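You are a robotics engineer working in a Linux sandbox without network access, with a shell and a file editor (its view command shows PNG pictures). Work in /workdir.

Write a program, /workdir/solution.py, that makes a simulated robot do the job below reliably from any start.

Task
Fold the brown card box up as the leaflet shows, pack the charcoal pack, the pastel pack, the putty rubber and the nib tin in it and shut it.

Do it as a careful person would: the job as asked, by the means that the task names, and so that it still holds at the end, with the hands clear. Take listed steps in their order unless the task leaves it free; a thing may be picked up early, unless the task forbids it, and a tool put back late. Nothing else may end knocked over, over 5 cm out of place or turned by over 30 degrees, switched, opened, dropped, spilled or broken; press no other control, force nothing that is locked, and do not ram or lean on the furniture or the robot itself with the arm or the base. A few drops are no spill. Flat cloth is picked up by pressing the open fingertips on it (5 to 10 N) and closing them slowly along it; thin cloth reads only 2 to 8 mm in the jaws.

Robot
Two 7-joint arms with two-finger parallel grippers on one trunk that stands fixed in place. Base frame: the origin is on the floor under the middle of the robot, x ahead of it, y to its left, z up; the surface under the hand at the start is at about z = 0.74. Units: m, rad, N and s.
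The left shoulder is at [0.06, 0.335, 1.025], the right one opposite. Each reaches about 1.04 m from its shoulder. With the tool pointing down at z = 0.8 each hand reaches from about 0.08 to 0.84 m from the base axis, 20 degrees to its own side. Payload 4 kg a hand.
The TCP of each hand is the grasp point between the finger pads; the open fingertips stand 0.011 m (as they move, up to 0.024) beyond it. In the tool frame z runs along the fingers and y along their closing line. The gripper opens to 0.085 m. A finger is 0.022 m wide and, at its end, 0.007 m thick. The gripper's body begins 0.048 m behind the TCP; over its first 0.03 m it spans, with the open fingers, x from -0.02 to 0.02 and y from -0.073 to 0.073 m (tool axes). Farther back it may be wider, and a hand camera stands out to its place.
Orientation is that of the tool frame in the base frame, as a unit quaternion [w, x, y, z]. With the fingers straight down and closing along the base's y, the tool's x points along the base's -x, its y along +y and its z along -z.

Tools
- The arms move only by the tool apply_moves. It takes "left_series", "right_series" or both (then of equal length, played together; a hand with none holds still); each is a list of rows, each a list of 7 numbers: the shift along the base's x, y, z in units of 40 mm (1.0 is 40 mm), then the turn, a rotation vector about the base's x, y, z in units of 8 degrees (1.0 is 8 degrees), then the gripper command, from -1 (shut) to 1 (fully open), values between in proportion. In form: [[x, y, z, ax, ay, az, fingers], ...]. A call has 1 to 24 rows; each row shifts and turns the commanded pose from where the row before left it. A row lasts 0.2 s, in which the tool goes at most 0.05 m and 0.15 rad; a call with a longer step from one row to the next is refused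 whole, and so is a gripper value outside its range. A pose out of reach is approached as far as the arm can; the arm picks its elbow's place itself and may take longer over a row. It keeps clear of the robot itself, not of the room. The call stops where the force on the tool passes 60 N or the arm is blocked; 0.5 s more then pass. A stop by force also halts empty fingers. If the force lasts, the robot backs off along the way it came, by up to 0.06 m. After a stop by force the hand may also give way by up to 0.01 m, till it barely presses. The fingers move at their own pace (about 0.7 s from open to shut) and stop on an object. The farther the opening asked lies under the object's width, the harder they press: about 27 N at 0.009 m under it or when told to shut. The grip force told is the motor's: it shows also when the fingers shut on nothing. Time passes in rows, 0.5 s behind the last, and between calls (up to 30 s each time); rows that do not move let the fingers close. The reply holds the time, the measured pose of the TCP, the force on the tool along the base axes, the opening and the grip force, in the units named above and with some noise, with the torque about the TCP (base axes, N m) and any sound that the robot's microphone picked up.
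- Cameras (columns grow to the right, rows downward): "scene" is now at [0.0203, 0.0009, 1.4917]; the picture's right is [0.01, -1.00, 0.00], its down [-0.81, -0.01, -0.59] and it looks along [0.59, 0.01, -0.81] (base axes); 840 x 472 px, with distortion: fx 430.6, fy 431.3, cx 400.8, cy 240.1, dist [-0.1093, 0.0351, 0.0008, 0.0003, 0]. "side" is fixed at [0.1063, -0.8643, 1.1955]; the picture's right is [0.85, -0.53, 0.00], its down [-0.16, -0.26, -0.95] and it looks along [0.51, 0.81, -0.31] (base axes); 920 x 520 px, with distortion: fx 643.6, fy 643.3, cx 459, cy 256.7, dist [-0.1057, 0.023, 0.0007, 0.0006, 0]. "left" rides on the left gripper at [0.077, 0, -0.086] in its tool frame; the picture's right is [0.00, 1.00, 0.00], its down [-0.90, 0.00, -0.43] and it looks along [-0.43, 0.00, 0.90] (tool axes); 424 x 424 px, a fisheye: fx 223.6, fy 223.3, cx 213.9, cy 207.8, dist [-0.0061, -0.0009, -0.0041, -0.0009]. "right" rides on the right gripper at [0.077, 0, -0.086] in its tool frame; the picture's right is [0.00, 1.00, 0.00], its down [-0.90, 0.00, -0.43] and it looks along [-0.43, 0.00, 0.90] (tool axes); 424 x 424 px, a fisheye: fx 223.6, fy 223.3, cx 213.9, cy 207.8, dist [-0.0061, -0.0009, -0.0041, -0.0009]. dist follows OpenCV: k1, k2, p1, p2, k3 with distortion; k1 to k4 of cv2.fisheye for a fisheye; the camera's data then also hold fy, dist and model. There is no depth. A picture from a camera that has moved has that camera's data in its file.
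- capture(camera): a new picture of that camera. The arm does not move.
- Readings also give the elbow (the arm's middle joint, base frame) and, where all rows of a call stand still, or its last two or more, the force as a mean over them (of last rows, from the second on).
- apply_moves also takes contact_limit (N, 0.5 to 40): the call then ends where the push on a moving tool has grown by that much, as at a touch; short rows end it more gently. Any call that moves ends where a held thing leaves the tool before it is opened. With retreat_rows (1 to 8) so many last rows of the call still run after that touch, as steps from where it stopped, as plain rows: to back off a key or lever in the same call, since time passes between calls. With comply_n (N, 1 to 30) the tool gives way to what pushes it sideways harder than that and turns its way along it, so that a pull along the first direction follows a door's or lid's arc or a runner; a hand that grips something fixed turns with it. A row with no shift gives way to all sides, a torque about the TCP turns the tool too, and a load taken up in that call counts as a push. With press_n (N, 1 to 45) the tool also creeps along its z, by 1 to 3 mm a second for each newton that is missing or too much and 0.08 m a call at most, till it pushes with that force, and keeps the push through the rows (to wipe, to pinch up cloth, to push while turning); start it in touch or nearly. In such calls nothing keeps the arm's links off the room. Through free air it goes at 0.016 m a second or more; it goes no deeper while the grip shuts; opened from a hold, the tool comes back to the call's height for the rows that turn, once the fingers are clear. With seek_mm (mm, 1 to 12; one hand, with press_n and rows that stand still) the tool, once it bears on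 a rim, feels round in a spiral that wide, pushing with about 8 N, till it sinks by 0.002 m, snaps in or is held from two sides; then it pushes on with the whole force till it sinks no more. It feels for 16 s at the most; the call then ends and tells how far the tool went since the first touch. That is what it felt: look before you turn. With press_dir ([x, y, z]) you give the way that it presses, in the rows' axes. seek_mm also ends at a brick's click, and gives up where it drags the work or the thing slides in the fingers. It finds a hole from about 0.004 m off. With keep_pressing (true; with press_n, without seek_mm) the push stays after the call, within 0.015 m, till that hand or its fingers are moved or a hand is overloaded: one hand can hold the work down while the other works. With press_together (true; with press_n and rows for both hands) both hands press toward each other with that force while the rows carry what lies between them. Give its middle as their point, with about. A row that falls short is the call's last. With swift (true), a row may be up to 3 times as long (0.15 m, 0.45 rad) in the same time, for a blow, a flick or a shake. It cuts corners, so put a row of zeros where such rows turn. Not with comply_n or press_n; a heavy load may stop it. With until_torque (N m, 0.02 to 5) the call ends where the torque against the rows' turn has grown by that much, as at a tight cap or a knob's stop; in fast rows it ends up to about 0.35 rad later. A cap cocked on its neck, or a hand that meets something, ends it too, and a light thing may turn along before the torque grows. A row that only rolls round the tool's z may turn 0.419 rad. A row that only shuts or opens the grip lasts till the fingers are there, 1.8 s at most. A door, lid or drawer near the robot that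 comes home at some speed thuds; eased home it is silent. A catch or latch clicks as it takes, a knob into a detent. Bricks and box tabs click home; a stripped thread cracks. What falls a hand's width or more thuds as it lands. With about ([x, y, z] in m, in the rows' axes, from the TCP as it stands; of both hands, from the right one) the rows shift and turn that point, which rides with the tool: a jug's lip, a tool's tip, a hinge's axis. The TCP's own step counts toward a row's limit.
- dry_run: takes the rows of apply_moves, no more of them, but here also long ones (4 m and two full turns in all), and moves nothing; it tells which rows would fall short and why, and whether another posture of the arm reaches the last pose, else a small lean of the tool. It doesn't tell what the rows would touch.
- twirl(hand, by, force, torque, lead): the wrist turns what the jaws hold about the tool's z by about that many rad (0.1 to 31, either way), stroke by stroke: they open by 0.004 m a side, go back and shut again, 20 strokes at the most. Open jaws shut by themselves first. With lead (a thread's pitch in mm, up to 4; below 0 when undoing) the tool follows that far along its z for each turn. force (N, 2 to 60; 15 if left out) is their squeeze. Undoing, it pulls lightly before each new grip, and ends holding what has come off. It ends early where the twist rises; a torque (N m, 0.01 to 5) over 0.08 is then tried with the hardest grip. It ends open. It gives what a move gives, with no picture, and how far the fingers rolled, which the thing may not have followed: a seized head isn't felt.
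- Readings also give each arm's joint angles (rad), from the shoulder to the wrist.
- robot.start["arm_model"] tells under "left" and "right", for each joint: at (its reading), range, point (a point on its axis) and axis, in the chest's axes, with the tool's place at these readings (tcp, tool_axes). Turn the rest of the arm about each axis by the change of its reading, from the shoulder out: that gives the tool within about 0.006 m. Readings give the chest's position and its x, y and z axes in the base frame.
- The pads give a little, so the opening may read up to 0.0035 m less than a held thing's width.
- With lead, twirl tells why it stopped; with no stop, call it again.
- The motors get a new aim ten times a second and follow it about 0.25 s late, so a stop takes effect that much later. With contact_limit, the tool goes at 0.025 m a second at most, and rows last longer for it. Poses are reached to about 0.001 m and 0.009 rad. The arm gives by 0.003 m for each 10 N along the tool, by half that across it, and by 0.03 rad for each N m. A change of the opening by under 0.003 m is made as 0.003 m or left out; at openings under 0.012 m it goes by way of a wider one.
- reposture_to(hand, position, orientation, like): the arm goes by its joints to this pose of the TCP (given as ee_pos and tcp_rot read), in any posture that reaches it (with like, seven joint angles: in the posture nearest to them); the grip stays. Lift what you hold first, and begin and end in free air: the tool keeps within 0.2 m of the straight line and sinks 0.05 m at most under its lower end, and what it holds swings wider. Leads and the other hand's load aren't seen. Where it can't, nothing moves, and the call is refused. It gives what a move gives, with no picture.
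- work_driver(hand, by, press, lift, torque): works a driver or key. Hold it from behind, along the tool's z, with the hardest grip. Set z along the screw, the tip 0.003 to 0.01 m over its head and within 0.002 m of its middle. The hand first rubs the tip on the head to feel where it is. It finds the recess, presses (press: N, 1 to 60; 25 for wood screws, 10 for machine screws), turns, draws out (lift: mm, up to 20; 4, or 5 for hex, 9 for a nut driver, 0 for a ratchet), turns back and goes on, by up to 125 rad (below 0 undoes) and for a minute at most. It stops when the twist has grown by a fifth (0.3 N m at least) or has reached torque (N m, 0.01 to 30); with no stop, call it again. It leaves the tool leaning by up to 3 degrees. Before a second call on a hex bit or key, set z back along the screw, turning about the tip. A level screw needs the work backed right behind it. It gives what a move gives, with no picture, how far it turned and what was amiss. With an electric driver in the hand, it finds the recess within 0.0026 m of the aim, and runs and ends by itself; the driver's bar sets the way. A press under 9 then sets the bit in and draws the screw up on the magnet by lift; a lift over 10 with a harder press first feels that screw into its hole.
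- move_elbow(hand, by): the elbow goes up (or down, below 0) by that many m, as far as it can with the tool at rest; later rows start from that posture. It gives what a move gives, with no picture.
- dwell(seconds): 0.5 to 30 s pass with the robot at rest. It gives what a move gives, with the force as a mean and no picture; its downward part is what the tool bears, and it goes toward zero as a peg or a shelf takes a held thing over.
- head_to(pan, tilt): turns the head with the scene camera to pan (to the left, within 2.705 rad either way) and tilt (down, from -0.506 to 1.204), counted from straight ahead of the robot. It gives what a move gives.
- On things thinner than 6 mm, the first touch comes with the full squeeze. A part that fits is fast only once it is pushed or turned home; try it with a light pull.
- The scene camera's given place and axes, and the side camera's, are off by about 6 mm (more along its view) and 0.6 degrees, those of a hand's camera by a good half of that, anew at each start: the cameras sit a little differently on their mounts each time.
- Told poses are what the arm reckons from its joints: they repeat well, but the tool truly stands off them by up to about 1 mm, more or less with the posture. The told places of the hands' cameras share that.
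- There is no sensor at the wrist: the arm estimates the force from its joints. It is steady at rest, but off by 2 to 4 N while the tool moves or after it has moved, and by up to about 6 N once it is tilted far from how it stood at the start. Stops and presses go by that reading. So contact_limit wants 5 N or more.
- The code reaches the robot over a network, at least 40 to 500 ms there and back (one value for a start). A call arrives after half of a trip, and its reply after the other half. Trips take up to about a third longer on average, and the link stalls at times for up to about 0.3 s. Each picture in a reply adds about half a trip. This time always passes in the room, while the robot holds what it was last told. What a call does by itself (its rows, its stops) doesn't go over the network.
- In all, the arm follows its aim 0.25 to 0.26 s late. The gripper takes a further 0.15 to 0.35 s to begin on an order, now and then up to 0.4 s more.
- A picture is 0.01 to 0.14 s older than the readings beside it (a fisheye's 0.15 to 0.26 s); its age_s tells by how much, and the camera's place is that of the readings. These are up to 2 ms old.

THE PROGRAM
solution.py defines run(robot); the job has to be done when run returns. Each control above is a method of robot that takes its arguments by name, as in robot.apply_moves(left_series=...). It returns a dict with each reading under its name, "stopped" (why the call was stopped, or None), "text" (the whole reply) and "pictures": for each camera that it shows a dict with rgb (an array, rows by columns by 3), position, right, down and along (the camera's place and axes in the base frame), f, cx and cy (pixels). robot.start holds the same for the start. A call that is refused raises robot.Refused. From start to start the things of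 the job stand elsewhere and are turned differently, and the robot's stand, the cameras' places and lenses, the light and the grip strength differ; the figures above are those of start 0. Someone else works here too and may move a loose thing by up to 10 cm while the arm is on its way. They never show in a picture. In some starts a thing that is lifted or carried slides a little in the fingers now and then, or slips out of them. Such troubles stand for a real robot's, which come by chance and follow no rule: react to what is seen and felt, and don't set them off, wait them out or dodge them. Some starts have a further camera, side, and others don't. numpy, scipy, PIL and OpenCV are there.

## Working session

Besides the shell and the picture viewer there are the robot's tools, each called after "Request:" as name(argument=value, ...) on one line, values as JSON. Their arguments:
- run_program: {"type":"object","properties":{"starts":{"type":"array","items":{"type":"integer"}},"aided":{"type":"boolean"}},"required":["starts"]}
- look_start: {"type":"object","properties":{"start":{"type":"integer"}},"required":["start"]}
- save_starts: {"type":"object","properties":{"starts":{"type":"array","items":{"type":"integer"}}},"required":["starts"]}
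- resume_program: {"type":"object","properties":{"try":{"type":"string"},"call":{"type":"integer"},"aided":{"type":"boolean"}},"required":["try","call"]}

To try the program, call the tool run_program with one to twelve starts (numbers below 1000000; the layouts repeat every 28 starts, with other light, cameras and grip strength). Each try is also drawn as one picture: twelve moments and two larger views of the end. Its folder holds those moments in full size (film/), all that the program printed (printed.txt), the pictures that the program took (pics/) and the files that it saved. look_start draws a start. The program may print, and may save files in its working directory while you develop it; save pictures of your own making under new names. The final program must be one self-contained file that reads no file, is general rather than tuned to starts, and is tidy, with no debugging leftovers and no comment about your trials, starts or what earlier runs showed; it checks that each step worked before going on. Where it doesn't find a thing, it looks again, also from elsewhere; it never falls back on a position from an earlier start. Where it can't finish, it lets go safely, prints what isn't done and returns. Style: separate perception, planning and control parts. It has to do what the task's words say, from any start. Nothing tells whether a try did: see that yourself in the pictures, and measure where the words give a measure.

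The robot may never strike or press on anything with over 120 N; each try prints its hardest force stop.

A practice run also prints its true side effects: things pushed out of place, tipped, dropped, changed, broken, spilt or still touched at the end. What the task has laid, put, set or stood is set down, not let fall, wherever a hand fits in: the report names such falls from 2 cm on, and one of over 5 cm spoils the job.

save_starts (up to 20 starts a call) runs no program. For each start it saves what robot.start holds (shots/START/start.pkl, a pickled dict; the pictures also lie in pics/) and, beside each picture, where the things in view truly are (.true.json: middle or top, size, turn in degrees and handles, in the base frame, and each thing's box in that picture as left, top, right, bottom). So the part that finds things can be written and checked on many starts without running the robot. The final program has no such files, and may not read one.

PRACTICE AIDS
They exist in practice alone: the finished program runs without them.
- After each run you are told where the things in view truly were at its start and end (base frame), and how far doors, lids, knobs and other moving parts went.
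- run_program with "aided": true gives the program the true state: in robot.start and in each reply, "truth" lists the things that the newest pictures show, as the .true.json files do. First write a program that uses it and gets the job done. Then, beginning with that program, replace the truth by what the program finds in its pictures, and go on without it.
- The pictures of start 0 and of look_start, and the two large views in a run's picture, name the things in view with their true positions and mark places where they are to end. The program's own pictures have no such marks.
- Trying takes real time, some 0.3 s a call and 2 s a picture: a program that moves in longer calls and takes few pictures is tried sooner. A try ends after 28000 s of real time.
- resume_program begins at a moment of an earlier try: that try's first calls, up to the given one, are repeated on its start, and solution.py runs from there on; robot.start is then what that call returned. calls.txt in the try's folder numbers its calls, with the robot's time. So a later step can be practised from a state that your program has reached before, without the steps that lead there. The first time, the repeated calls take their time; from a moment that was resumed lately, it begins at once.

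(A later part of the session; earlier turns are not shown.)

```bash
cd /workdir; cat src/1_model.py src/4_control.py
```

```text
"""Fold the card box as its leaflet shows, pack the four goods and shut the lid.

Lengths are in mm and angles in degrees. The table frame is the robot's base frame
lowered onto the table top. The box frame has its origin under the middle of the
box's floor, x to the box's right and y toward its lid.
"""
from typing import NamedTuple

import cv2
import numpy as np
from scipy import ndimage
from scipy.optimize import least_squares
from scipy.spatial.transform import Rotation

HANDS = ("left", "right")
OTHER = {"left": "right", "right": "left"}
SIGN = {"left": -1, "right": 1}
TABLE = np.array([0.0, 0.0, 740.0])
UP = np.array([0.0, 0.0, 1.0])


class Trouble(Exception):
    """A step did not go as planned."""


# ---------------------------------------------------------------------------
# Geometry and the model of the box
# ---------------------------------------------------------------------------

def sin(degrees):
    return np.sin(np.radians(degrees))


def cos(degrees):
    return np.cos(np.radians(degrees))


def heading(degrees):
    return np.array([cos(degrees), sin(degrees)])


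def wrap(degrees, period=360):
    return (degrees + period / 2) % period - period / 2


def unit(vector):
    vector = np.asarray(vector, float)
    return vector / np.maximum(np.linalg.norm(vector, axis=-1, keepdims=True), 1e-9)


def turning(vector):
    """The matrix of a rotation vector given in degrees."""
    return Rotation.from_rotvec(np.radians(vector)).as_matrix()


class Place(NamedTuple):
    """Where a thing lies on the table."""
    x: float
    y: float
    yaw: float

    def rotation(self):
        return turning(UP * self.yaw)

    def to_table(self, points):
        return np.asarray(points) @ self.rotation().T + (self.x, self.y, 0)

    def to_own(self, points):
        return (np.asarray(points) - (self.x, self.y, 0)) @ self.rotation()


CARD = 3.0
HALF_WIDTH = 91.5
HALF_DEPTH = 76.6
WALL = 47.0
LID = 142.9


class Panel(NamedTuple):
    """A panel of the flat blank; it folds up about a line through `hinge`."""
    parent: str
    hinge: tuple
    outward: tuple
    outline: list


def blank_panels():
    def band(half, y, far_half, far_y):
        return [(-half, y), (half, y), (far_half, far_y), (-far_half, far_y)]

    panels = {
        "floor": Panel("", (0, 0), (0, 1), band(91.5, -76.6, 91.5, 76.6)),
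        "front wall": Panel("floor", (0, -76.6), (0, -1), band(91.5, -76.6, 91.5, -123.5)),
        "wall top": Panel("front wall", (0, -123.5), (0, -1), band(88, -123.5, 88, -130.4)),
        "inner wall": Panel("wall top", (0, -130.4), (0, -1), band(88, -130.4, 87, -177.5)),
        "back wall": Panel("floor", (0, 76.6), (0, 1), band(91.5, 76.6, 91.5, 123.6)),
        "lid": Panel("back wall", (0, 123.6), (0, 1), band(87, 123.6, 87, 266.5)),
        "lid flap": Panel("lid", (0, 266.5), (0, 1), band(81, 266.5, 72, 304)),
    }
    pairs = {
        "side": Panel("floor", (91.5, 0), (1, 0),
                      [(91.5, -73.2), (138.8, -73.2), (138.8, 73.2), (91.5, 73.2)]),
        "back ear": Panel("side", (116, 73.2), (0, 1),
                          [(94, 73.2), (138, 73.2), (138, 108), (128, 126.4), (94, 126.4)]),
        "front ear": Panel("side", (116, -73.2), (0, -1),
                           [(94, -73.2), (138, -73.2), (138, -114), (128, -131.6), (94, -131.6)]),
        "lid wing": Panel("lid", (87, 200), (1, 0),
                          [(87, 128.5), (100, 135.5), (110, 145), (119, 157.5), (126, 172),
                           (126, 246), (87, 259)]),
    }
    for side, sign in SIGN.items():
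        for name, panel in pairs.items():
            mirror = np.array([sign, 1])
            parent = f"{side} side" if panel.parent == "side" else panel.parent
            panels[f"{side} {name}"] = Panel(parent, *(mirror * part for part in panel[1:]))
    return {name: Panel(p.parent, *(np.array(part, float) for part in p[1:]))
            for name, p in panels.items()}


PANELS = blank_panels()
FLAT = {name: 0.0 for name in PANELS if name != "floor"}


class Box(NamedTuple):
    """The state of the box. Tipped, it lies on back wall and lid with its tray raised."""
    place: Place
    angles: dict
    tipped: bool = False

    def folded(self, angles):
        return self._replace(angles={**self.angles, **angles})

    def frames(self):
        """For each panel, the 4 x 4 map from the flat blank to the box frame."""
        frames = {"floor": np.eye(4)}
        for name, angle in self.angles.items():
            panel = PANELS[name]
            pivot = np.r_[panel.hinge, CARD / 2]
            fold = np.eye(4)
            fold[:3, :3] = turning(np.array([panel.outward[1], -panel.outward[0], 0]) * angle)
            fold[:3, 3] = pivot - fold[:3, :3] @ pivot
            frames[name] = frames[panel.parent] @ fold
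        if self.tipped:
            ground = np.linalg.inv(frames["back wall"])
            frames = {name: ground @ frame for name, frame in frames.items()}
        return frames

    def faces(self, height=CARD / 2):
        """For each panel, its corners in the box frame."""
        return {name: PANELS[name].outline @ frame[:3, :2].T + frame[:3, 2] * height + frame[:3, 3]
                for name, frame in self.frames().items()}

    def rim_points(self):
        """Points along all panel edges, in the box frame."""
        return np.vstack([np.linspace(face, np.roll(face, 1, 0), 4, endpoint=False).reshape(-1, 3)
                          for face in self.faces().values()])


class Good(NamedTuple):
    """A thing to pack: its size and its seat in the box frame."""
    length: float
    width: float
    height: float
    seat: tuple


GOODS = {
    "charcoal pack": Good(100, 30, 18, (-26, -25)),
    "pastel pack": Good(78, 42, 18, (-37, 25)),
    "putty rubber": Good(42, 32, 17, (53, -25)),
    "nib tin": Good(43, 43, 18, (33, 29)),
}


# ---------------------------------------------------------------------------
# Control
# ---------------------------------------------------------------------------

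PARKING = {"left": np.array([400.0, 410, 250]), "right": np.array([390.0, -340, 250])}
FULL_WIDTH = 85


class Arms:
    """Plays routines on the two arms and keeps track of their commanded poses."""

    def __init__(self, robot):
        self.robot = robot
        self.reading = dict(robot.start)
        self.kinematics = {hand: Kinematics(robot.start, hand) for hand in HANDS}
        self.rest = {hand: self.kinematics[hand].posture([Aim(PARKING[hand], turning((0, 180, 0)), 0)])[0]
                     for hand in HANDS}
        self.aim = {hand: self.measured(hand) for hand in HANDS}
        self.parked = set()
        self.pressing = set()
        self.heard = ""

    def measured(self, hand):
        rot = Rotation.from_quat(np.roll(self.reading[f"{hand}_tcp_rot"], -1)).as_matrix()
        return Aim(np.array(self.reading[f"{hand}_ee_pos"]) * 1000 - TABLE, rot,
                   min(self.reading[f"{hand}_width"] * 1000, FULL_WIDTH))

    def force(self, hand):
        return np.array(self.reading[f"{hand}_contact_force"])

    def call(self, control, **arguments):
        try:
            reply = getattr(self.robot, control)(**arguments)
        except self.robot.Refused as refusal:
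            raise Trouble(f"{control} was refused: {refusal}") from refusal
        self.reading.update(reply)
        self.heard += str(reply.get("heard") or "")
        return reply

    def resync(self, hand):
        self.aim[hand] = self.measured(hand)._replace(width=self.aim[hand].width)

    def rows_toward(self, targets, step):
        """Rows that take the hands to their targets together."""
        legs = {}
        for hand, target in targets.items():
            now = self.aim[hand]
            legs[hand] = (target.pos - now.pos, Rotation.from_matrix(target.rot @ now.rot.T).as_rotvec(),
                          target.width - now.width)
        count = max(max(np.linalg.norm(shift) / step, np.linalg.norm(turn) / min(0.13, 0.005 * step + 0.02),
                        abs(opening) / 10) for shift, turn, opening in legs.values())
        count = max(1, int(np.ceil(count - 1e-6)))
        return {hand: [[*(shift / count / 40), *(np.degrees(turn) / count / 8),
                        (self.aim[hand].width + opening * row / count) / FULL_WIDTH * 2 - 1]
                       for row in range(1, count + 1)]
                for hand, (shift, turn, opening) in legs.items()}

    def move(self, ways, step=45, still=0, **options):
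        """Take the hands through their aims; a grip that ends by itself only interrupts this."""
        rows, waypoint = {hand: [] for hand in ways}, []
        for index, targets in enumerate(zip(*ways.values())):
            for hand, leg in self.rows_toward(dict(zip(ways, targets)), step).items():
                rows[hand] += leg
            waypoint += [index] * len(leg)
            self.aim.update(zip(ways, targets))
        for hand in ways:
            rows[hand] += [[0] * 6 + rows[hand][-1][6:]] * still
        waypoint += waypoint[-1:] * still
        self.parked -= set(ways)
        self.pressing -= set(ways)
        for first in range(0, len(waypoint), 24):
            series = {f"{hand}_series": np.array(rows[hand][first:first + 24], float).round(6).tolist()
                      for hand in ways}
            stopped = self.call("apply_moves", **series, **options)["stopped"]
            if not stopped:
                continue
            for hand in ways:
                self.resync(hand)
            if "held thing" not in stopped or options:
                raise Trouble(stopped)
            row = int("".join(filter(str.isdigit, stopped.split("row")[1].split()[0])))
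            done = waypoint[min(first + row, len(waypoint)) - 1]
            return self.move({hand: aims[done:] for hand, aims in ways.items()}, step, still)

    def press(self, hand, force):
        self.move({hand: [self.aim[hand]]}, still=4, press_n=force, press_dir=[0, 0, -1],
                  keep_pressing=True, comply_n=2)
        self.resync(hand)
        self.pressing.add(hand)
        if self.force(hand)[2] < force / 2:
            raise Trouble(f"the {hand} hand found nothing to press on")

    def parking_aim(self, hand, roll, width):
        joints = np.r_[self.rest[hand][:6], roll]
        return Aim(PARKING[hand], self.kinematics[hand].forward(joints)[1], width), joints

    def overhead(self, hand, target):
        """The target raised to the parking height, or as high as the arm reaches there."""
        wrist = target.pos - target.rot[:, 2] * WRIST_BEHIND_TCP - SHOULDER[hand]
        room = np.sqrt(max((REACH[1] - 15) ** 2 - wrist[:2] @ wrist[:2], 0)) - wrist[2]
        return target.moved(UP * max(0, min(room, PARKING[hand][2] - 30 - target.pos[2])))

    def park(self, *hands):
        """Take the hands straight up and then out of the way."""
        for hand in hands:
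            if hand not in self.parked:
                roll = self.reading[f"{hand}_joint angles"][6]
                parking, _ = self.parking_aim(hand, np.clip(roll, -2.6, 2.6), self.aim[hand].width)
                self.move({hand: [self.overhead(hand, self.aim[hand]), parking]})
                self.parked.add(hand)

    def fly(self, hand, aims):
        """Go by the parking place to the first aim, in a posture that suits all of them."""
        self.park(hand)
        posture, _ = self.kinematics[hand].posture(aims)
        parking, joints = self.parking_aim(hand, posture[6], self.aim[hand].width)
        self.call("reposture_to", hand=hand, position=((parking.pos + TABLE) / 1000).tolist(),
                  orientation=np.roll(Rotation.from_matrix(parking.rot).as_quat(), 1).tolist(),
                  like=joints.tolist())
        self.aim[hand] = parking
        self.move({hand: [self.overhead(hand, aims[0]), aims[0]]})

    def check(self, hand, limit):
        """The hand must have arrived, without being pushed harder than the limit."""
        force = np.linalg.norm(self.force(hand))
        miss = np.linalg.norm(self.measured(hand).pos - self.aim[hand].pos)
        if force > limit or miss > 6 + force:
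            self.resync(hand)
            raise Trouble(f"the {hand} hand is {miss:.0f} mm off its aim and feels {force:.0f} N")

    def perform(self, routine):
        for index, stroke in enumerate(routine):
            hand = next(iter(stroke.ways))
            if stroke.press:
                self.press(hand, stroke.press)
                continue
            if stroke.fly:
                self.fly(hand, aims_of(routine[index:], hand))
            else:
                self.move(stroke.ways, stroke.step, stroke.still)
            for hand in stroke.ways:
                self.check(hand, stroke.limit)
            if stroke.pause:
                self.call("dwell", seconds=stroke.pause)

    def let_go(self):
        """Open what is pinched and park, the pressing hand last."""
        for hand in sorted(HANDS, key=lambda hand: hand in self.pressing):
            if hand not in self.parked:
                width = self.measured(hand).width
                if width > self.aim[hand].width + 1.5:
                    self.move({hand: [self.aim[hand]._replace(width=min(width + 20, FULL_WIDTH))]}, still=2)
                self.park(hand)
```

```bash
cd /workdir; cat src/3_planning.py
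```

```text
# ---------------------------------------------------------------------------
# Planning: tool poses and the routines made of them
# ---------------------------------------------------------------------------

class Aim(NamedTuple):
    """A pose of the TCP with an opening of the jaws."""
    pos: np.ndarray
    rot: np.ndarray
    width: float

    def at(self, place):
        return Aim(place.to_table(self.pos), place.rotation() @ self.rot, self.width)

    def moved(self, shift):
        return self._replace(pos=self.pos + shift)


class Stroke(NamedTuple):
    """One move of a routine. With `fly`, the hand first comes over from its parking place."""
    ways: dict
    step: float = 12
    still: int = 0
    pause: float = 0
    press: float = 0
    limit: float = 15
    fly: bool = False


def finger_length(width):
    """How far the fingertips stand beyond the TCP; they swing on links as they open."""
    return 23.8 - 57.15 + np.sqrt(57.15 ** 2 - (width / 2 - 5) ** 2)


def aim(point, width, camera, lean=(0, 0), finger=(0, 0), corner=0):
    """The pose that puts the fingertips at a point.

    The camera stands out toward `camera` and the wrist leans by the vector `lean`.
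    With `finger`, the point is on the inner face of the finger on that side; with
    `corner`, it lies that far toward the camera.
    """
    along = turning((-lean[1], lean[0], 0)) @ -UP
    closing = unit(np.cross(along, np.r_[camera, 0]))
    rot = np.column_stack([np.cross(closing, along), closing, along])
    spot = (corner, np.sign(closing[:2] @ finger) * width / 2, finger_length(width))
    return Aim(np.asarray(point, float) - rot @ spot, rot, width)


def placed(routine, place):
    """A routine given in the box frame, brought into the table frame."""
    return [stroke._replace(ways={hand: [a.at(place) for a in aims]
                                  for hand, aims in stroke.ways.items()})
            for stroke in routine]


def aims_of(routine, hand):
    return [a for stroke in routine for a in stroke.ways.get(hand, [])]


def holding(hand, spot, toward, force, lean=30, width=60, camera_on_top=True):
    """Press the card onto the table and stay, leaning out of the other hand's way."""
    away = heading(toward)

    def at(z):
        return aim((*spot, z), width, -away if camera_on_top else away, away * lean)

    return [Stroke({hand: [at(110)]}, fly=True),
            Stroke({hand: [at(12)]}, step=30),
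            Stroke({hand: [at(12)]}, press=force)]


def creasing(hand, name, top, camera, along=0.0, tilt=25, start=0.0):
    """Bend a panel from `start` to `top` and wait there; it springs back about two fifths.

    A panel that lies flat is first lifted by the friction of a finger on its edge.
    """
    panel = PANELS[name]
    out = panel.outward
    across = np.array([-out[1], out[0]])
    length = ((panel.outline - panel.hinge) @ out).max()

    def at(reach, z, lean=7):
        spot = panel.hinge + across * along + out * reach
        return aim((*spot, z), 40, across * camera, out * lean, finger=out)

    def behind(angle):
        lean = np.interp(angle, (60, 120), (7, tilt))
        if angle < 85:
            return at(length * cos(angle) + 1.5 * sin(angle) - 5,
                      max(2, length * sin(angle) - 14), lean)
        return at(0.72 * length * cos(angle) - 1.5, 0.72 * length * sin(angle), lean)

    routine = [Stroke({hand: [at(length + 8, 110)]}, fly=True),
               Stroke({hand: [at(length + 8, 10)]}, step=30)]
    if start < 15:
        grip = length - 14
        arc = [at(grip * cos(a), (length - 3) * sin(a) - 2) for a in range(8, 49, 8)]
        routine += [Stroke({hand: [at(length + 8, -2), at(grip, -2)]}, step=8, still=1, limit=35),
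                    Stroke({hand: arc}, step=6, limit=30),
                    Stroke({hand: [at(length + 8, 25), at(length + 8, 2)]}, step=30)]
    clear = length * cos(0.55 * top) + 12
    back = [behind(a) for a in np.arange(top - 15, 0.55 * top, -15)]
    return routine + [
        Stroke({hand: [behind(a) for a in np.linspace(12, top, 16)]}, step=10, pause=8, limit=25),
        Stroke({hand: back + [at(clear, 28, 10), at(clear, 75, 10)]}, step=15)]


def ear_folding(side, ends):
    """Sweep the ears of a side inward, pinch each against its wall and set the wall upright."""
    sign = SIGN[side]

    def at(x, y, width, z=13, lean=0):
        return aim((sign * x, y, z), width, (0, -1), (0, lean), finger=(-sign, 0))

    routine = []
    for end in ends:
        def ear(x, beyond, width, z=13):
            return at(x, end * (73.2 + beyond), width, z, -8 * end)

        routine += [
            Stroke({side: [ear(126, 35, 0, 85)]}, step=40, fly=not routine),
            Stroke({side: [ear(126, 35, 0), ear(100, 35, 0), ear(85, 33, 0), ear(72, 25, 0)]}, step=15),
            Stroke({side: [ear(66, 20, 50)]}, still=3),
            Stroke({side: [ear(62, 5, 50), ear(60, -15, 50), ear(62, -35, 50)]}, step=10),
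            Stroke({side: [ear(71, -35, 22)]}, step=3, still=2, pause=8),
            Stroke({side: [ear(55, -35, 55)]}, step=6, still=1),
            Stroke({side: [ear(53, -18, 55), ear(53, 0, 55), ear(53, 0, 55, 85)]}, step=15)]
    return routine + [
        Stroke({side: [at(60, 0, 50, 70), at(60, 0, 50, 25), at(40, 0, 50, 25)]}, step=15, still=4),
        Stroke({side: [at(60, 0, 50, 25), at(60, 0, 50, 80)]}, step=15)]


def at_front(y, z, width, lean=0, finger=0):
    """A pose of the right hand for the front wall, leaning out from the box by `lean`."""
    return aim((0, y, z), width, (-1, 0), (0, -lean), finger=(0, finger))


def front_curling():
    """Lift the end of the inner wall by friction, so that a finger fits under it."""
    def edge(out, z, lean=7):
        return at_front(-HALF_DEPTH - out, z, 60, lean, -1)

    arc = [edge(47 + 40 * cos(a), 47 * sin(a) - 2) for a in range(8, 73, 8)]
    return [Stroke({"right": [edge(109, 110)]}, fly=True),
            Stroke({"right": [edge(109, 10)]}, step=30),
            Stroke({"right": [edge(109, -2), edge(87, -2)]}, step=8, still=1, limit=35),
            Stroke({"right": arc}, step=8, limit=30),
            Stroke({"right": [edge(90, 45, 10), edge(125, 40, 15)]}, step=30)]


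def front_folding():
    """Raise the front wall, roll the inner wall over the ears and pinch the two together."""
    ramp = [at_front(-HALF_DEPTH - out, z, 0, lean) for out, z, lean in (
        (85, 8, 40), (76, 18, 38), (66, 38, 30), (49, 58, 15), (26, 72, 0), (0, 76, 0), (-15, 72, 0))]
    over = [at_front(-49, 62, 0, -4), at_front(-44, 52, 0, -10)]
    down = [at_front(-45, z, 40, lean, 1) for z, lean in ((42, -12), (30, -6), (18, 0), (8, 0))]
    pinch = [at_front(y, 8, width, 0, 1) for y, width in ((-47, 32), (-55, 24), (-63, 16), (-69, 10))]
    return [Stroke({"right": [at_front(-201, 40, 0, 30)]}, step=30, still=2),
            Stroke({"right": [at_front(-197, 6, 0, 40)]}, step=30),
            Stroke({"right": ramp}, step=10),
            Stroke({"right": over}, step=10, limit=25),
            Stroke({"right": [at_front(-45, 51, 40, -12, 1)]}, step=3, still=1),
            Stroke({"right": down}, step=6, limit=20),
            Stroke({"right": pinch}, step=3, still=2),
            Stroke({"right": [at_front(-73, 8, 0)]}, still=2, pause=2),
            Stroke({"right": [at_front(-73, 8, 24)]}, still=2),
            Stroke({"right": [at_front(-73, 75, 24)]}, step=25)]


def tab_pressing(x=0):
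    """Press on the wall's top until the tabs click into their slots."""
    def top(z):
        return at_front(-73, z, 0).moved((x, 0, 0))

    return [Stroke({"right": [top(75)]}, step=30, still=2),
            Stroke({"right": [top(55), top(41)]}, step=5, still=2, limit=35),
            Stroke({"right": [top(75)]}, step=20)]


def tray_tipping():
    """Fold the back wall by standing the tray up on it, then let the tray spring back."""
    def at(angle, out=149, height=40):
        spot = (0, HALF_DEPTH - out * cos(angle) + height * sin(angle) - 6,
                CARD / 2 + out * sin(angle) + height * cos(angle))
        return aim(spot, 0, (-1, 0), (np.interp(angle, (0, 60), (10, 28)),
                                      np.interp(angle, (0, 60, 90), (-15, -8, -8))))

    return [Stroke({"right": [at(0, 170, 110)]}, fly=True),
            Stroke({"right": [at(0, 167, 38)]}, step=25),
            Stroke({"right": [at(0)]}, step=8),
            Stroke({"right": [at(a) for a in range(6, 91, 6)]}, step=20, pause=8),
            Stroke({"right": [at(a) for a in range(84, 35, -6)] + [at(36, 180)]}, step=20)]


def side_grip(side, camera):
    """The left hand's pose astride a side wall, as a function of height and opening."""
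    return lambda z, width: aim((SIGN[side] * HALF_WIDTH, 0, z), width, (0, camera))


def front_grip(tilt=0.0):
    """The same astride the front wall, with the tray tipped by `tilt`."""
    pivot = np.array([0, HALF_DEPTH, CARD / 2])
    tip = turning((-tilt, 0, 0))

    def grip(z, width):
        level = aim((0, -73.2, z), width, (1, 0), (-0.6 * tilt, 0))
        return Aim(pivot + tip @ (level.pos - pivot), tip @ level.rot, width)

    return grip


def pinching(grip):
    return [Stroke({"left": [grip(110, 50)]}, fly=True),
            Stroke({"left": [grip(22, 50)]}, step=20),
            Stroke({"left": [grip(22, 0)]}, still=3)]


def righting(tilt):
    """Take the tipped tray by its front wall and set it down; the lid rises."""
    arc = [front_grip(a)(22, 0) for a in np.linspace(tilt, 0, 12)]
    return pinching(front_grip(tilt)) + [Stroke({"left": arc}, step=15)]


def sliding(grip, path):
    """Slide the pinched box along a path of places and let go; in the table frame."""
    return ([Stroke({"left": [grip(23, 0).at(place) for place in path]}, step=15)]
            + placed([Stroke({"left": [grip(22, 0)]}, still=1),
                      Stroke({"left": [grip(22, 32)]}, still=2),
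                      Stroke({"left": [grip(90, 32)]}, step=25)], path[-1]))


def setting_down(good, grip):
    """Lower a good that is held with the opening `grip` onto its seat and let go."""
    def at(z, width):
        return aim((*good.seat, z), good.width, (-1, 0))._replace(width=width)

    return [Stroke({"right": [at(75, grip)]}, step=30),
            Stroke({"right": [at(25, grip)]}, step=20),
            Stroke({"right": [at(10, grip)]}, step=6, still=1),
            Stroke({"right": [at(10, good.width + 8)]}, still=2),
            Stroke({"right": [at(90, good.width + 8)]}, step=25)]


def shutting(back_wall):
    """Shut the lid, starting with the back wall at this angle.

    The right hand keeps the box from sliding while the left swings the lid over.
    The left then spans the lid's hinge as a backstop and the right tucks the flap in.
    """
    def front(y, z, lean):
        return aim((0, y, z), 50, (0, 1), (0, -lean), corner=11)

    def rear(y, z, lean, width=0):
        return aim((0, y, z), width, (1, 0), (0, lean), finger=(0, -1))

    def raising(angle, out=9, lower=20):
        return rear(HALF_DEPTH + 190 * cos(angle) + out, 190 * sin(angle) - lower, 15)

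    def lid_spot(angle, reach):
        return np.array([HALF_DEPTH - reach * sin(angle), WALL + CARD / 2 + reach * cos(angle)])

    def on_lid(angle, reach, lean, width=0, back=0):
        surface = lid_spot(angle, reach) + heading(angle) * CARD / 2
        return rear(*(surface + heading(-lean) * back), lean, width)

    def on_flap(angle, fold, off=0):
        outward = heading(angle + fold)
        spot = lid_spot(angle, LID) + heading(angle + fold + 90) * 21 + outward * (CARD / 2 + off)
        return front(*spot, 20)

    swing = [raising(a) for a in np.linspace(back_wall, 90, 8)]
    swing += [on_lid(a, reach, lean, back=6) for a, reach, lean in (
        (10, 120, 25), (20, 120, 25), (30, 115, 28), (40, 110, 28), (50, 100, 28), (58, 85, 28))]
    return [
        Stroke({"right": [front(-105, 110, 38)]}, fly=True),
        Stroke({"right": [front(-92, 42, 38), front(-79, 42, 38)]}, step=20),
        Stroke({"left": [raising(back_wall, 45, -60)]}, fly=True),
        Stroke({"left": [raising(back_wall, 45)]}, step=25),
        Stroke({"left": swing[:11]}, step=20, limit=8),
        Stroke({"left": swing[11:12]}, limit=8),
        Stroke({"left": swing[12:]}, limit=8),
        Stroke({"left": [on_lid(58, 85, 20, back=3), on_lid(58, 85, 20, 68, back=3)]}, still=3),
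        Stroke({"left": [on_lid(62, 68, 24, 68, back=2), on_lid(68, 52, 31, 68)]}, step=8, still=1),
        Stroke({"left": [on_lid(68, 52, 31, 57)]}, still=2),
        Stroke({"right": [front(-105, 50, 30), front(-105, 95, 20), on_flap(68, 55)]}, step=20),
        Stroke({"right": [on_flap(68, fold) for fold in (70, 85, 100, 112)] + [on_flap(68, 112, -5)]},
               step=8, still=1),
        Stroke({"right": [on_flap(73, 110, -5), on_flap(78, 108, -5)],
                "left": [on_lid(73, 52, 26, 56), on_lid(78, 52, 21, 56)]}, step=5, still=1, limit=20),
        Stroke({"right": [on_flap(78, 100, 15), front(-110, 90, 20)]}, step=8),
        Stroke({"left": [on_lid(84, 52, 16, 56)]}, step=5, limit=20),
        Stroke({"left": [on_lid(84, 52, 16, 56).moved((0, 5, 30))]})]


def lid_pressing():
    """Press the lid down until it is level with the walls."""
    def at(z):
        return aim((0, -48, z), 60, (-1, 0), (0, 0))._replace(width=0)

    top = aim((0, -48, 110), 0, (-1, 0))
    return [Stroke({"right": [top]}, fly=True),
            Stroke({"right": [top.moved(UP * -40), top.moved(UP * -61)]}, step=6, still=2, limit=20),
            Stroke({"right": [top.moved(UP * -40)]}, step=8)]


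# ---------------------------------------------------------------------------
# Planning: reach, clearance and where on the table to work
# ---------------------------------------------------------------------------

SHOULDER = {"left": np.array([60.0, 335, 285]), "right": np.array([60.0, -335, 285])}
WRIST_BEHIND_TCP = 310
REACH = (270, 710)


class Kinematics:
    """One arm's joints, to choose postures that keep the elbow out and the joints free."""

    def __init__(self, start, hand):
        model = start["arm_model"][hand]
        chest = np.array(start["chest axes"]).T
        origin = np.array(start["chest position"]) * 1000 - TABLE
        self.outward = -SIGN[hand]
        self.zero = np.array(model["at"])
        self.low, self.high = np.array(model["range"]).T
        self.points = np.array(model["point"]) @ chest.T * 1000 + origin
        self.axes = unit(np.array(model["axis"]) @ chest.T)
        self.tcp = chest @ model["tcp"] * 1000 + origin
        self.tool = Rotation.from_matrix(chest @ np.array(model["tool_axes"]).T).as_matrix()

    def forward(self, joints):
        """The TCP's position and rotation, and the elbow's position."""
        turns = Rotation.from_rotvec(self.axes * (joints - self.zero)[:, None]).as_matrix()
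        rot, shift, links = np.eye(3), np.zeros(3), []
        for turn, point in zip(turns, self.points):
            links.append(rot @ point + shift)
            shift = shift + rot @ (point - turn @ point)
            rot = rot @ turn
        return rot @ self.tcp + shift, rot @ self.tool, links[3]

    def solve(self, target, seed):
        def misfit(joints):
            pos, rot, elbow = self.forward(joints)
            room = np.minimum(joints - self.low, self.high - joints)
            return np.r_[(pos - target.pos) * 0.03, (rot - target.rot).ravel() * 6,
                         (elbow[1] * self.outward - 470) * 0.001, np.maximum(0.45 - room, 0)]

        result = least_squares(misfit, seed, bounds=(self.low + 0.02, self.high - 0.02),
                               max_nfev=25, ftol=1e-3)
        return result.x, result.cost

    def posture(self, aims):
        """The joints at the first aim from which all are best followed, and the worst misfit."""
        picks = np.unique(np.linspace(0, len(aims) - 1, 7).astype(int))
        options = []
        for roll in (2.1, 0.0, -2.1):
            first, worst = self.solve(aims[0], np.array([-0.4, 0.8, -1.1, 1.5, 0.7, 1.3, roll]))
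            if any(abs(first[6] - other[6]) < 0.5 for other, _ in options):
                continue
            joints = first
            for index in picks[1:]:
                joints, cost = self.solve(aims[index], joints)
                worst = max(worst, cost)
            options.append((first, worst))
        return min(options, key=lambda option: option[1])


def hand_balls(aims):
    """Balls (x, y, z, radius) that cover the hand and wrist at each of the aims."""
    balls = []
    for pos, rot, width in aims:
        tip = finger_length(width)
        local = [(0, sign * (width / 2 + out), tip - back, radius) for sign in (-1, 1)
                 for out, back, radius in ((0, 9, 10), (4, 28, 12), (14, 50, 19))]
        local += [(0, 42, -65, 27), (0, -42, -65, 27), (0, 0, -95, 42), (77, 0, -90, 28),
                  (42, 0, -160, 42), (0, 0, -150, 45), (0, 0, -230, 48), (0, 0, -WRIST_BEHIND_TCP, 60)]
        local = np.array(local, float)
        balls.append(np.column_stack([local[:, :3] @ rot.T + pos, local[:, 3]]))
    return np.array(balls)


def gap_between(first, second):
    first, second = first.reshape(-1, 1, 4), second.reshape(1, -1, 4)
    return (np.linalg.norm(first[..., :3] - second[..., :3], axis=2) - first[..., 3] - second[..., 3]).min()


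class Work:
    """The room that a routine on the box takes, to be judged at any place on the table."""

    def __init__(self, box, routine):
        self.rim = box.rim_points()
        self.floor = box.faces()["floor"]
        self.balls = {hand: hand_balls(aims_of(routine, hand)) for hand in HANDS
                      if aims_of(routine, hand)}

    def margin(self, site, place):
        """The least room to spare in reach, toward the robot and on the table."""
        margins = [site.clearance(place.to_table(self.rim)).min(),
                   place.to_table(self.floor)[:, 0].min() - site.front + 20]
        for hand, balls in self.balls.items():
            centres, radii = place.to_table(balls[..., :3]), balls[..., 3]
            wrists = centres[:, -1]
            reach = np.linalg.norm(wrists - SHOULDER[hand], axis=1)
            margins += [reach.min() - REACH[0], REACH[1] - reach.max(),
                        np.linalg.norm(wrists[:, :2], axis=1).min() - 150,
                        np.linalg.norm(wrists[:, :2] - SHOULDER[OTHER[hand]][:2], axis=1).min() - 170,
                        (site.clearance(centres - UP * radii[..., None]) - radii).min() + 10]
        return min(margins)


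def best_place(site, box, routine, usual, turns=(0,)):
    """The place near the usual one that leaves the routine the most room."""
    work = Work(box, routine)
    places = [Place(usual.x + dx, usual.y + dy, usual.yaw + turn) for turn in turns
              for dx in range(-60, 91, 10) for dy in range(-90, 71, 10)]

    def merit(place):
        detour = np.hypot(place.x - usual.x, place.y - usual.y) + 2 * abs(place.yaw - usual.yaw)
        return min(work.margin(site, place), 25) - 0.06 * detour

    return max(places, key=merit)


def slide_path(site, box, goal):
    """Places from where the box is to the goal, on a way that keeps clear of other things."""
    start = np.array(box.place)
    goal = np.r_[goal[:2], start[2] + wrap(goal.yaw - start[2])]
    rim = box.rim_points()

    def path(shift, share):
        via = np.r_[(start[:2] + goal[:2]) / 2 + shift, start[2] + share * (goal[2] - start[2])]
        return [Place(*row) for row in np.vstack([np.linspace(start, via, 7), np.linspace(via, goal, 7)[1:]])]

    def cost(places):
        crowding = sum(max(0, 25 - site.clearance(place.to_table(rim)).min()) ** 2 for place in places)
        overhang = sum(max(0, site.front + 80 - place.x) ** 2 for place in places)
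        return crowding + overhang + np.linalg.norm(np.diff(places, axis=0), axis=1).sum()

    return min((path((dx, dy), share) for dx in (0, -40, 40) for dy in (0, 40, 80, 120, -40)
                for share in (0.5, 0.1, 0.9)), key=cost)


def side_stances(site, box, sides):
    """Ways to crease one of these sides where the box lies, roomiest first.

    Each is (side, working hand, holding routine, options for `creasing`).
    """
    stances = []
    for side in sides:
        sign = SIGN[side]
        for hand in HANDS:
            for camera in (-1, 1):
                for along in (0, -35, 35):
                    work = creasing(hand, f"{side} side", 150, camera, along)
                    worker = hand_balls(aims_of(work, hand)[::3])
                    for swing in (0, -35, 35, -70, 70):
                        hold = holding(OTHER[hand], (-sign * (35 + abs(swing) / 4), sign * along),
                                       90 + 90 * sign + swing, 32)
                        holder = hand_balls(aims_of(hold, OTHER[hand])[-1:])
                        apart = box.place.to_table(worker[:, -1, :3])[:, 1] \
                            - box.place.to_table(holder[0, -1, :3])[1]
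                        margin = min(Work(box, hold + work).margin(site, box.place) + 10, 40,
                                     gap_between(worker, holder) + 25, (-SIGN[hand] * apart).min() - 60)
                        merit = margin - 0.1 * abs(swing) - 0.1 * abs(along)
                        stances.append((merit, (side, hand, hold, dict(camera=camera, along=along))))
    return [stance for _, stance in sorted(stances, key=lambda entry: -entry[0])]
```

```bash
cd /workdir; cat cam.py mont.py; cat dev.py | head -120; ls runs; ls shots/0 shots/0/pics; cat shots/0/pics/000_scene.true.json | head -c 3500
```

```text
import numpy as np, cv2, json
def load(path):
    d=json.load(open(path.replace('.png','.json')))
    d['rgb']=cv2.imread(path)[:,:,::-1].copy()
    return d
def project(c,P):
    P=np.asarray(P,float); sh=P.shape[:-1]
    Q=(P.reshape(-1,3)-np.array(c['position']))@np.array([c['right'],c['down'],c['along']]).T
    k=c['dist']
    if c['model']=='fisheye':
        r=np.hypot(Q[:,0],Q[:,1])+1e-12; t=np.arctan2(r,Q[:,2]); t2=t*t
        td=t*(1+t2*(k[0]+t2*(k[1]+t2*(k[2]+t2*k[3]))))
        x=Q[:,0]/r*td; y=Q[:,1]/r*td
    else:
        z=np.maximum(Q[:,2],1e-6); a=Q[:,0]/z; b=Q[:,1]/z; r2=a*a+b*b
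        f=1+r2*(k[0]+r2*(k[1]+r2*k[4]))
        x=a*f+2*k[2]*a*b+k[3]*(r2+2*a*a); y=b*f+k[2]*(r2+2*b*b)+2*k[3]*a*b
    return np.stack([c['f']*x+c['cx'],c['fy']*y+c['cy']],-1).reshape(*sh,2)
def rectify(c,o,u,v,W,H,res):
    i,j=np.meshgrid(np.arange(W)-W/2,np.arange(H)-H/2)
    P=np.array(o)+i[...,None]*res*np.array(u)+j[...,None]*res*np.array(v)
    m=project(c,P).astype(np.float32)
    return cv2.remap(c['rgb'],m[...,0],m[...,1],cv2.INTER_CUBIC)
import sys,glob,cv2,numpy as np,os
def mont(files,out='pics/m.png',h=480,cols=3):
    ims=[cv2.imread(f) if isinstance(f,str) else f for f in files]
    ims=[cv2.resize(i,(int(i.shape[1]*h/i.shape[0]),h),interpolation=cv2.INTER_CUBIC) for i in ims]
    for i,f in zip(ims,files):
        if isinstance(f,str): cv2.putText(i,os.path.basename(f)[:-4],(3,14),0,0.5,(0,0,255),1)
    rows=[np.hstack(ims[i:i+cols]) for i in range(0,len(ims),cols)]
    W=max(r.shape[1] for r in rows)
    cv2.imwrite(out,np.vstack([np.pad(r,((0,0),(0,W-r.shape[1]),(0,0))) for r in rows]))
if __name__=='__main__':
    run=sorted(glob.glob('runs/*'))[-1] if sys.argv[1]=='-' else glob.glob('runs/'+sys.argv[1]+'*')[0]
    fs=[f for f in sorted(glob.glob(run+'/pics/*.png')) if not os.path.basename(f).startswith('000')]
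    print([os.path.basename(f)[:-4] for f in fs])
    sel=eval('np.array(fs)[np.s_[%s]]'%sys.argv[2]) if len(sys.argv)>2 else fs
    mont([str(x) for x in sel],h=int(sys.argv[4]) if len(sys.argv)>4 else 480,cols=int(sys.argv[3]) if len(sys.argv)>3 else 3)
import numpy as np, json
from scipy.spatial.transform import Rotation as R, Slerp
np.set_printoptions(suppress=True,precision=1,linewidth=200)
def unit(v):
    v=np.asarray(v,float); return v/np.linalg.norm(v)
def frame(z,x):
    z=unit(z); x=np.asarray(x,float); x=unit(x-z*(x@z)); return R.from_matrix(np.array([x,np.cross(z,x),z]).T)
sd=lambda a:np.sin(np.radians(a))
cd=lambda a:np.cos(np.radians(a))
class Dev:
    def __init__(s,robot):
        s.r=robot; s.last=robot.start; s.grip={}; s.cmd={}; s.th={}; s.shown={}
        for h in('left','right'):
            s.grip[h]=1 if s.last[h+'_width']>0.08 else (-1 if s.last[h+'_width']<0.004 else s.last[h+'_width']/0.0425-1); s.sync(h)
        s.note(s.last)
        if 'brown card box' not in s.th: s.cap()
        s.box()
    def note(s,c):
        s.last={**s.last,**c}
        for t in c.get('truth') or []: s.th[t['name']]=t
        s.fresh={t['name'] for t in c.get('truth') or []}
        return c
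    def box(s):
        b=s.th['brown card box']; s.O=np.array([b['centre'][0],b['centre'][1],0.74]); yaw=b['yaw']
        ax=[t['axis'] for n,t in s.th.items() if n in s.fresh and n.split('box ')[-1] in('back wall','lid','lid flap')]
        pv=[np.array(t['pivot'][:2])-b['centre'][:2] for n,t in s.th.items() if n in s.fresh and n.split('box ')[-1]=='back wall']
        ys=[yaw]+[np.degrees(np.arctan2(a[1],a[0])) for a in ax[:1]]*2+[np.degrees(np.arctan2(p[1],p[0]))-90 for p in pv]
        s.B=R.from_euler('z',yaw+np.mean([(y-yaw+180)%360-180 for y in ys]),degrees=True)
    def meas(s,h):
        q=s.last[h+'_tcp_rot']; return np.array(s.last[h+'_ee_pos']),R.from_quat([q[1],q[2],q[3],q[0]])
    def sync(s,h): s.cmd[h]=s.meas(h)
    def P(s,p,z=(0,0,-1),x=(0,-1,0),tip=(0,0,24)):
        rot=s.B*frame(z,x)
        return s.O+s.B.apply(np.array(p,float)/1000)-rot.apply(np.array(tip)/1000),rot
    def tip(s,h,tip=(0,0,24)):
        p,r=s.meas(h); return s.B.inv().apply(p+r.apply(np.array(tip)/1000)-s.O)*1000
    def force(s,h): return s.B.inv().apply(s.last[h+'_contact_force'])
    def go(s,left=None,right=None,step=40,turn=0.13,gl=None,gr=None,still=0,**kw):
        ways={h:(w if isinstance(w,list) else [w]) for h,w in(('left',left),('right',right)) if w is not None}
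        if gl is not None: s.grip['left']=gl; ways.setdefault('left',None)
        if gr is not None: s.grip['right']=gr; ways.setdefault('right',None)
        n=max([len(w) for w in ways.values() if w]+[1])
        for h in ways:
            ways[h]=ways[h] or [s.cmd[h]]
            ways[h]=ways[h]+[ways[h][-1]]*(n-len(ways[h]))
        rows={h:[] for h in ways}; wi=[]
        for i in range(n):
            d={h:(ways[h][i][0]-s.cmd[h][0],(ways[h][i][1]*s.cmd[h][1].inv()).as_rotvec()) for h in ways}
            k=max(1,int(np.ceil(max(max(np.linalg.norm(a)*1000/step,np.linalg.norm(b)/turn) for a,b in d.values())-1e-6)))
            wi+=[i]*k
            for h in ways:
                g0=s.grip[h]; s.grip[h]=G(ways[h][i][2]) if len(ways[h][i])>2 else g0
                rows[h]+=[[float(v) for v in np.r_[d[h][0]/k/0.04,d[h][1]/k/np.radians(8),g0+(s.grip[h]-g0)*(j+1)/k]] for j in range(k)]
                s.cmd[h]=ways[h][i][:2]
        for h in ways: rows[h]+=[[0]*6+[s.grip[h]]]*still
        N=len(next(iter(rows.values())))
        for a in range(0,N,24):
            c=s.note(s.r.apply_moves(**{h+'_series':rows[h][a:a+24] for h in rows},**kw))
            if c['stopped']:
                print('  STOP',c['stopped'])
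                for h in ways: s.sync(h)
                if 'held thing' in c['stopped'] and not kw:
                    k=min(a+int(c['stopped'].split('row ')[1].split()[0].strip(':,')),len(wi))-1
                    return s.go(step=step,turn=turn,still=still,**{h:ways[h][wi[k]:] for h in ways})
                break
        if 'press_n' in kw:
            for h in ways: s.sync(h)
        for h in ways:
            p,r=s.meas(h); e=np.linalg.norm(p-s.cmd[h][0])*1000; a=np.degrees((r*s.cmd[h][1].inv()).magnitude())
            if e>18 or a>4: print('  OFF',h,round(e,1),round(a,1))
        return c
    def cap(s,cam='scene'): return s.note(s.r.capture(camera=cam))
    def extra(s):
        std=('clock','left_','right_','chest','head','right joints','left joints','taken')
        return [l for l in s.last['text'].split('\n') if not l.startswith(std)]
    def ang(s):
        out=[]
        for n,t in s.th.items():
            if 'now' in t and n in s.fresh and abs(t['now'])>0.4 and abs(t['now']-s.shown.get(n,0))>0.9:
                s.shown[n]=t['now']
            else: continue
            if 1: out.append(''.join(w[0] for w in n.split()[3:]).upper()+'='+str(round(t['now'])) if n!='brown card box lid' else 'LID='+str(round(t['now'])))
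        b=s.th['brown card box']
        return ' '.join(out)+' box'+str(np.round(s.B.inv().apply(np.array(b['centre'])-s.O)*1000).astype(int))+' %.0f'%b['yaw']+(' tilt%s'%b['tilt'] if b['tilt'] else '')
    def rep(s,tag,*hs):
        print(tag,'t%.0f'%s.last['clock'],*['%s %s F%s w%.1f'%(h[0],s.tip(h),s.force(h),s.last[h+'_width']*1000) for h in hs],s.ang(),s.extra() or '')
def tipz(w): return 23.8-57.15*(1-np.cos(np.arcsin((w/2-5)/57.15)))
def G(w): return w/42.5-1
def post(d):
    print('  post',*[(h[0],d.last[h+'_joint angles'],d.last[h+'_elbow']) for h in('left','right')])
003_start0
004_start0
005_start15
006_start15
007_start15
008_start15
009_start15
010_start15
011_start15
012_start15
013_start15
014_start15
015_start15
016_start15
017_start15
018_start15
019_start15
020_start15
021_start15
022_start15
023_start15
024_start15
025_start15
026_start15
027_start15
028_start15
029_start15
030_start15
shots/0:
pics
start.pkl

shots/0/pics:
000_left.json
000_left.png
000_left.true.json
000_right.json
000_right.png
000_right.true.json
000_scene.json
000_scene.png
000_scene.true.json
000_side.json
000_side.png
000_side.true.json
{"time_s": 0.0, "things": [{"name": "brown card box", "centre": [0.567, 0.183, 0.741], "size": [0.183, 0.153, 0.003], "yaw": 38.0, "tilt": 0, "foot_top_z": [0.74, 0.743], "box": [269, 198, 372, 287]}, {"name": "charcoal pack", "centre": [0.645, -0.137, 0.757], "size": [0.1, 0.03, 0.018], "yaw": -78.0, "tilt": 0, "foot_top_z": [0.748, 0.766], "box": [441, 198, 488, 219]}, {"name": "brown card box inside", "top": [0.566, 0.184, 0.743], "size": [0.156, 0.116], "yaw": 38.0}, {"name": "pastel pack", "centre": [0.576, -0.148, 0.757], "size": [0.078, 0.042, 0.018], "yaw": -80.0, "tilt": 0, "foot_top_z": [0.748, 0.766], "box": [452, 221, 493, 246]}, {"name":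 "putty rubber", "centre": [0.506, -0.159, 0.756], "size": [0.042, 0.032, 0.017], "yaw": -82.0, "tilt": 0, "foot_top_z": [0.748, 0.765], "box": [468, 251, 493, 270]}, {"name": "nib tin", "centre": [0.437, -0.169, 0.757], "size": [0.043, 0.043, 0.018], "yaw": -81.0, "tilt": 0, "foot_top_z": [0.748, 0.766], "box": [478, 279, 500, 301]}, {"name": "goods board", "centre": [0.538, -0.154, 0.744], "size": [0.136, 0.276, 0.008], "yaw": -81.0, "tilt": 0, "foot_top_z": [0.74, 0.748], "box": [432, 198, 526, 315]}, {"name": "brown card box left back ear", "centre": [0.415, 0.19, 0.741], "handles": [[0.41, 0.212, 0.741]], "moves": "turns", "axis": [0.79, 0.62, 0.0], "pivot": [0.431, 0.169, 0.741], "now": 0.0, "shut_open": [90.0, 0.0], "box": [289, 288, 323, 314]}, {"name": "brown card box left side", "centre": [0.476, 0.112, 0.741], "moves": "turns", "axis": [-0.62, 0.79, 0.0], "pivot": [0.495, 0.126, 0.741], "now": 0.0, "shut_open": [90.0, 0.0], "box": [312, 249, 384, 304]}, {"name": "box leaflet", "centre": [0.862, -0.276, 0.873], "size": [0.42, 0.193, 0.265], "yaw": -85.0, "tilt": 0, "foot_top_z": [0.74, 1.005], "box": [425, 38, 610, 182]}, {"name": "brown card box back wall", "centre": [0.505, 0.262, 0.741], "moves": "turns", "axis": [0.79, 0.62, 0.0], "pivot": [0.519, 0.243, 0.741], "now": -0.0, "shut_open": [90.0, 0.0], "box": [250, 230, 311, 300]}, {"name": "brown card box left lid wing", "centre": [0.362, 0.274, 0.741], "handles": [[0.345, 0.274, 0.741]], "moves": "turns", "axis": [-0.62, 0.79, 0.0], "pivot": [0.378, 0.282, 0.741], "now": 0.0, "shut_open": [90.0, 0.0], "box": [227, 299, 288, 349]}, {"name": "brown card box lid", "centre": [0.446, 0.336, 0.741], "moves": "turns", "axis": [0.79, 0.62, 0.0], "pivot": [0.49, 0.28, 0.741], "now": 0.0, "shut_open": [90.0, 0.0], "box":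 [190, 242, 290, 340]}, {"name": "brown card box left front ear", "centre": [0.54, 0.031, 0.741], "handles": [[0.561, 0.019, 0.741]], "moves": "turns", "axis": [-0.79, -0.62, 0.0], "pivot": [0.521, 0.054, 0.741], "now": -0.0, "shut_open": [90.0, 0.0], "box": [372, 237, 404, 263]}, {"name": "brown card box front wall", "centre": [0.629, 0.104, 0.741], "moves": "turns", "axis": [-0.79, -0.62, 0.0], "pivot": [0.614, 0.123, 0.741], "now": -0.0, "shut_open": [90.0, 0.0], "box": [327, 188, 391, 249]}, {"name": "brown card box wall top", "centre": [0.646, 0.083, 0.741], "moves": "turns", "axis": [-0.79, -0.62, 0.0], "pivot": [0.643, 0.086, 0.741], "now": -0.0, "shut_open": [90.0, 0.0], "box": [345, 188, 392, 237]}]}
```

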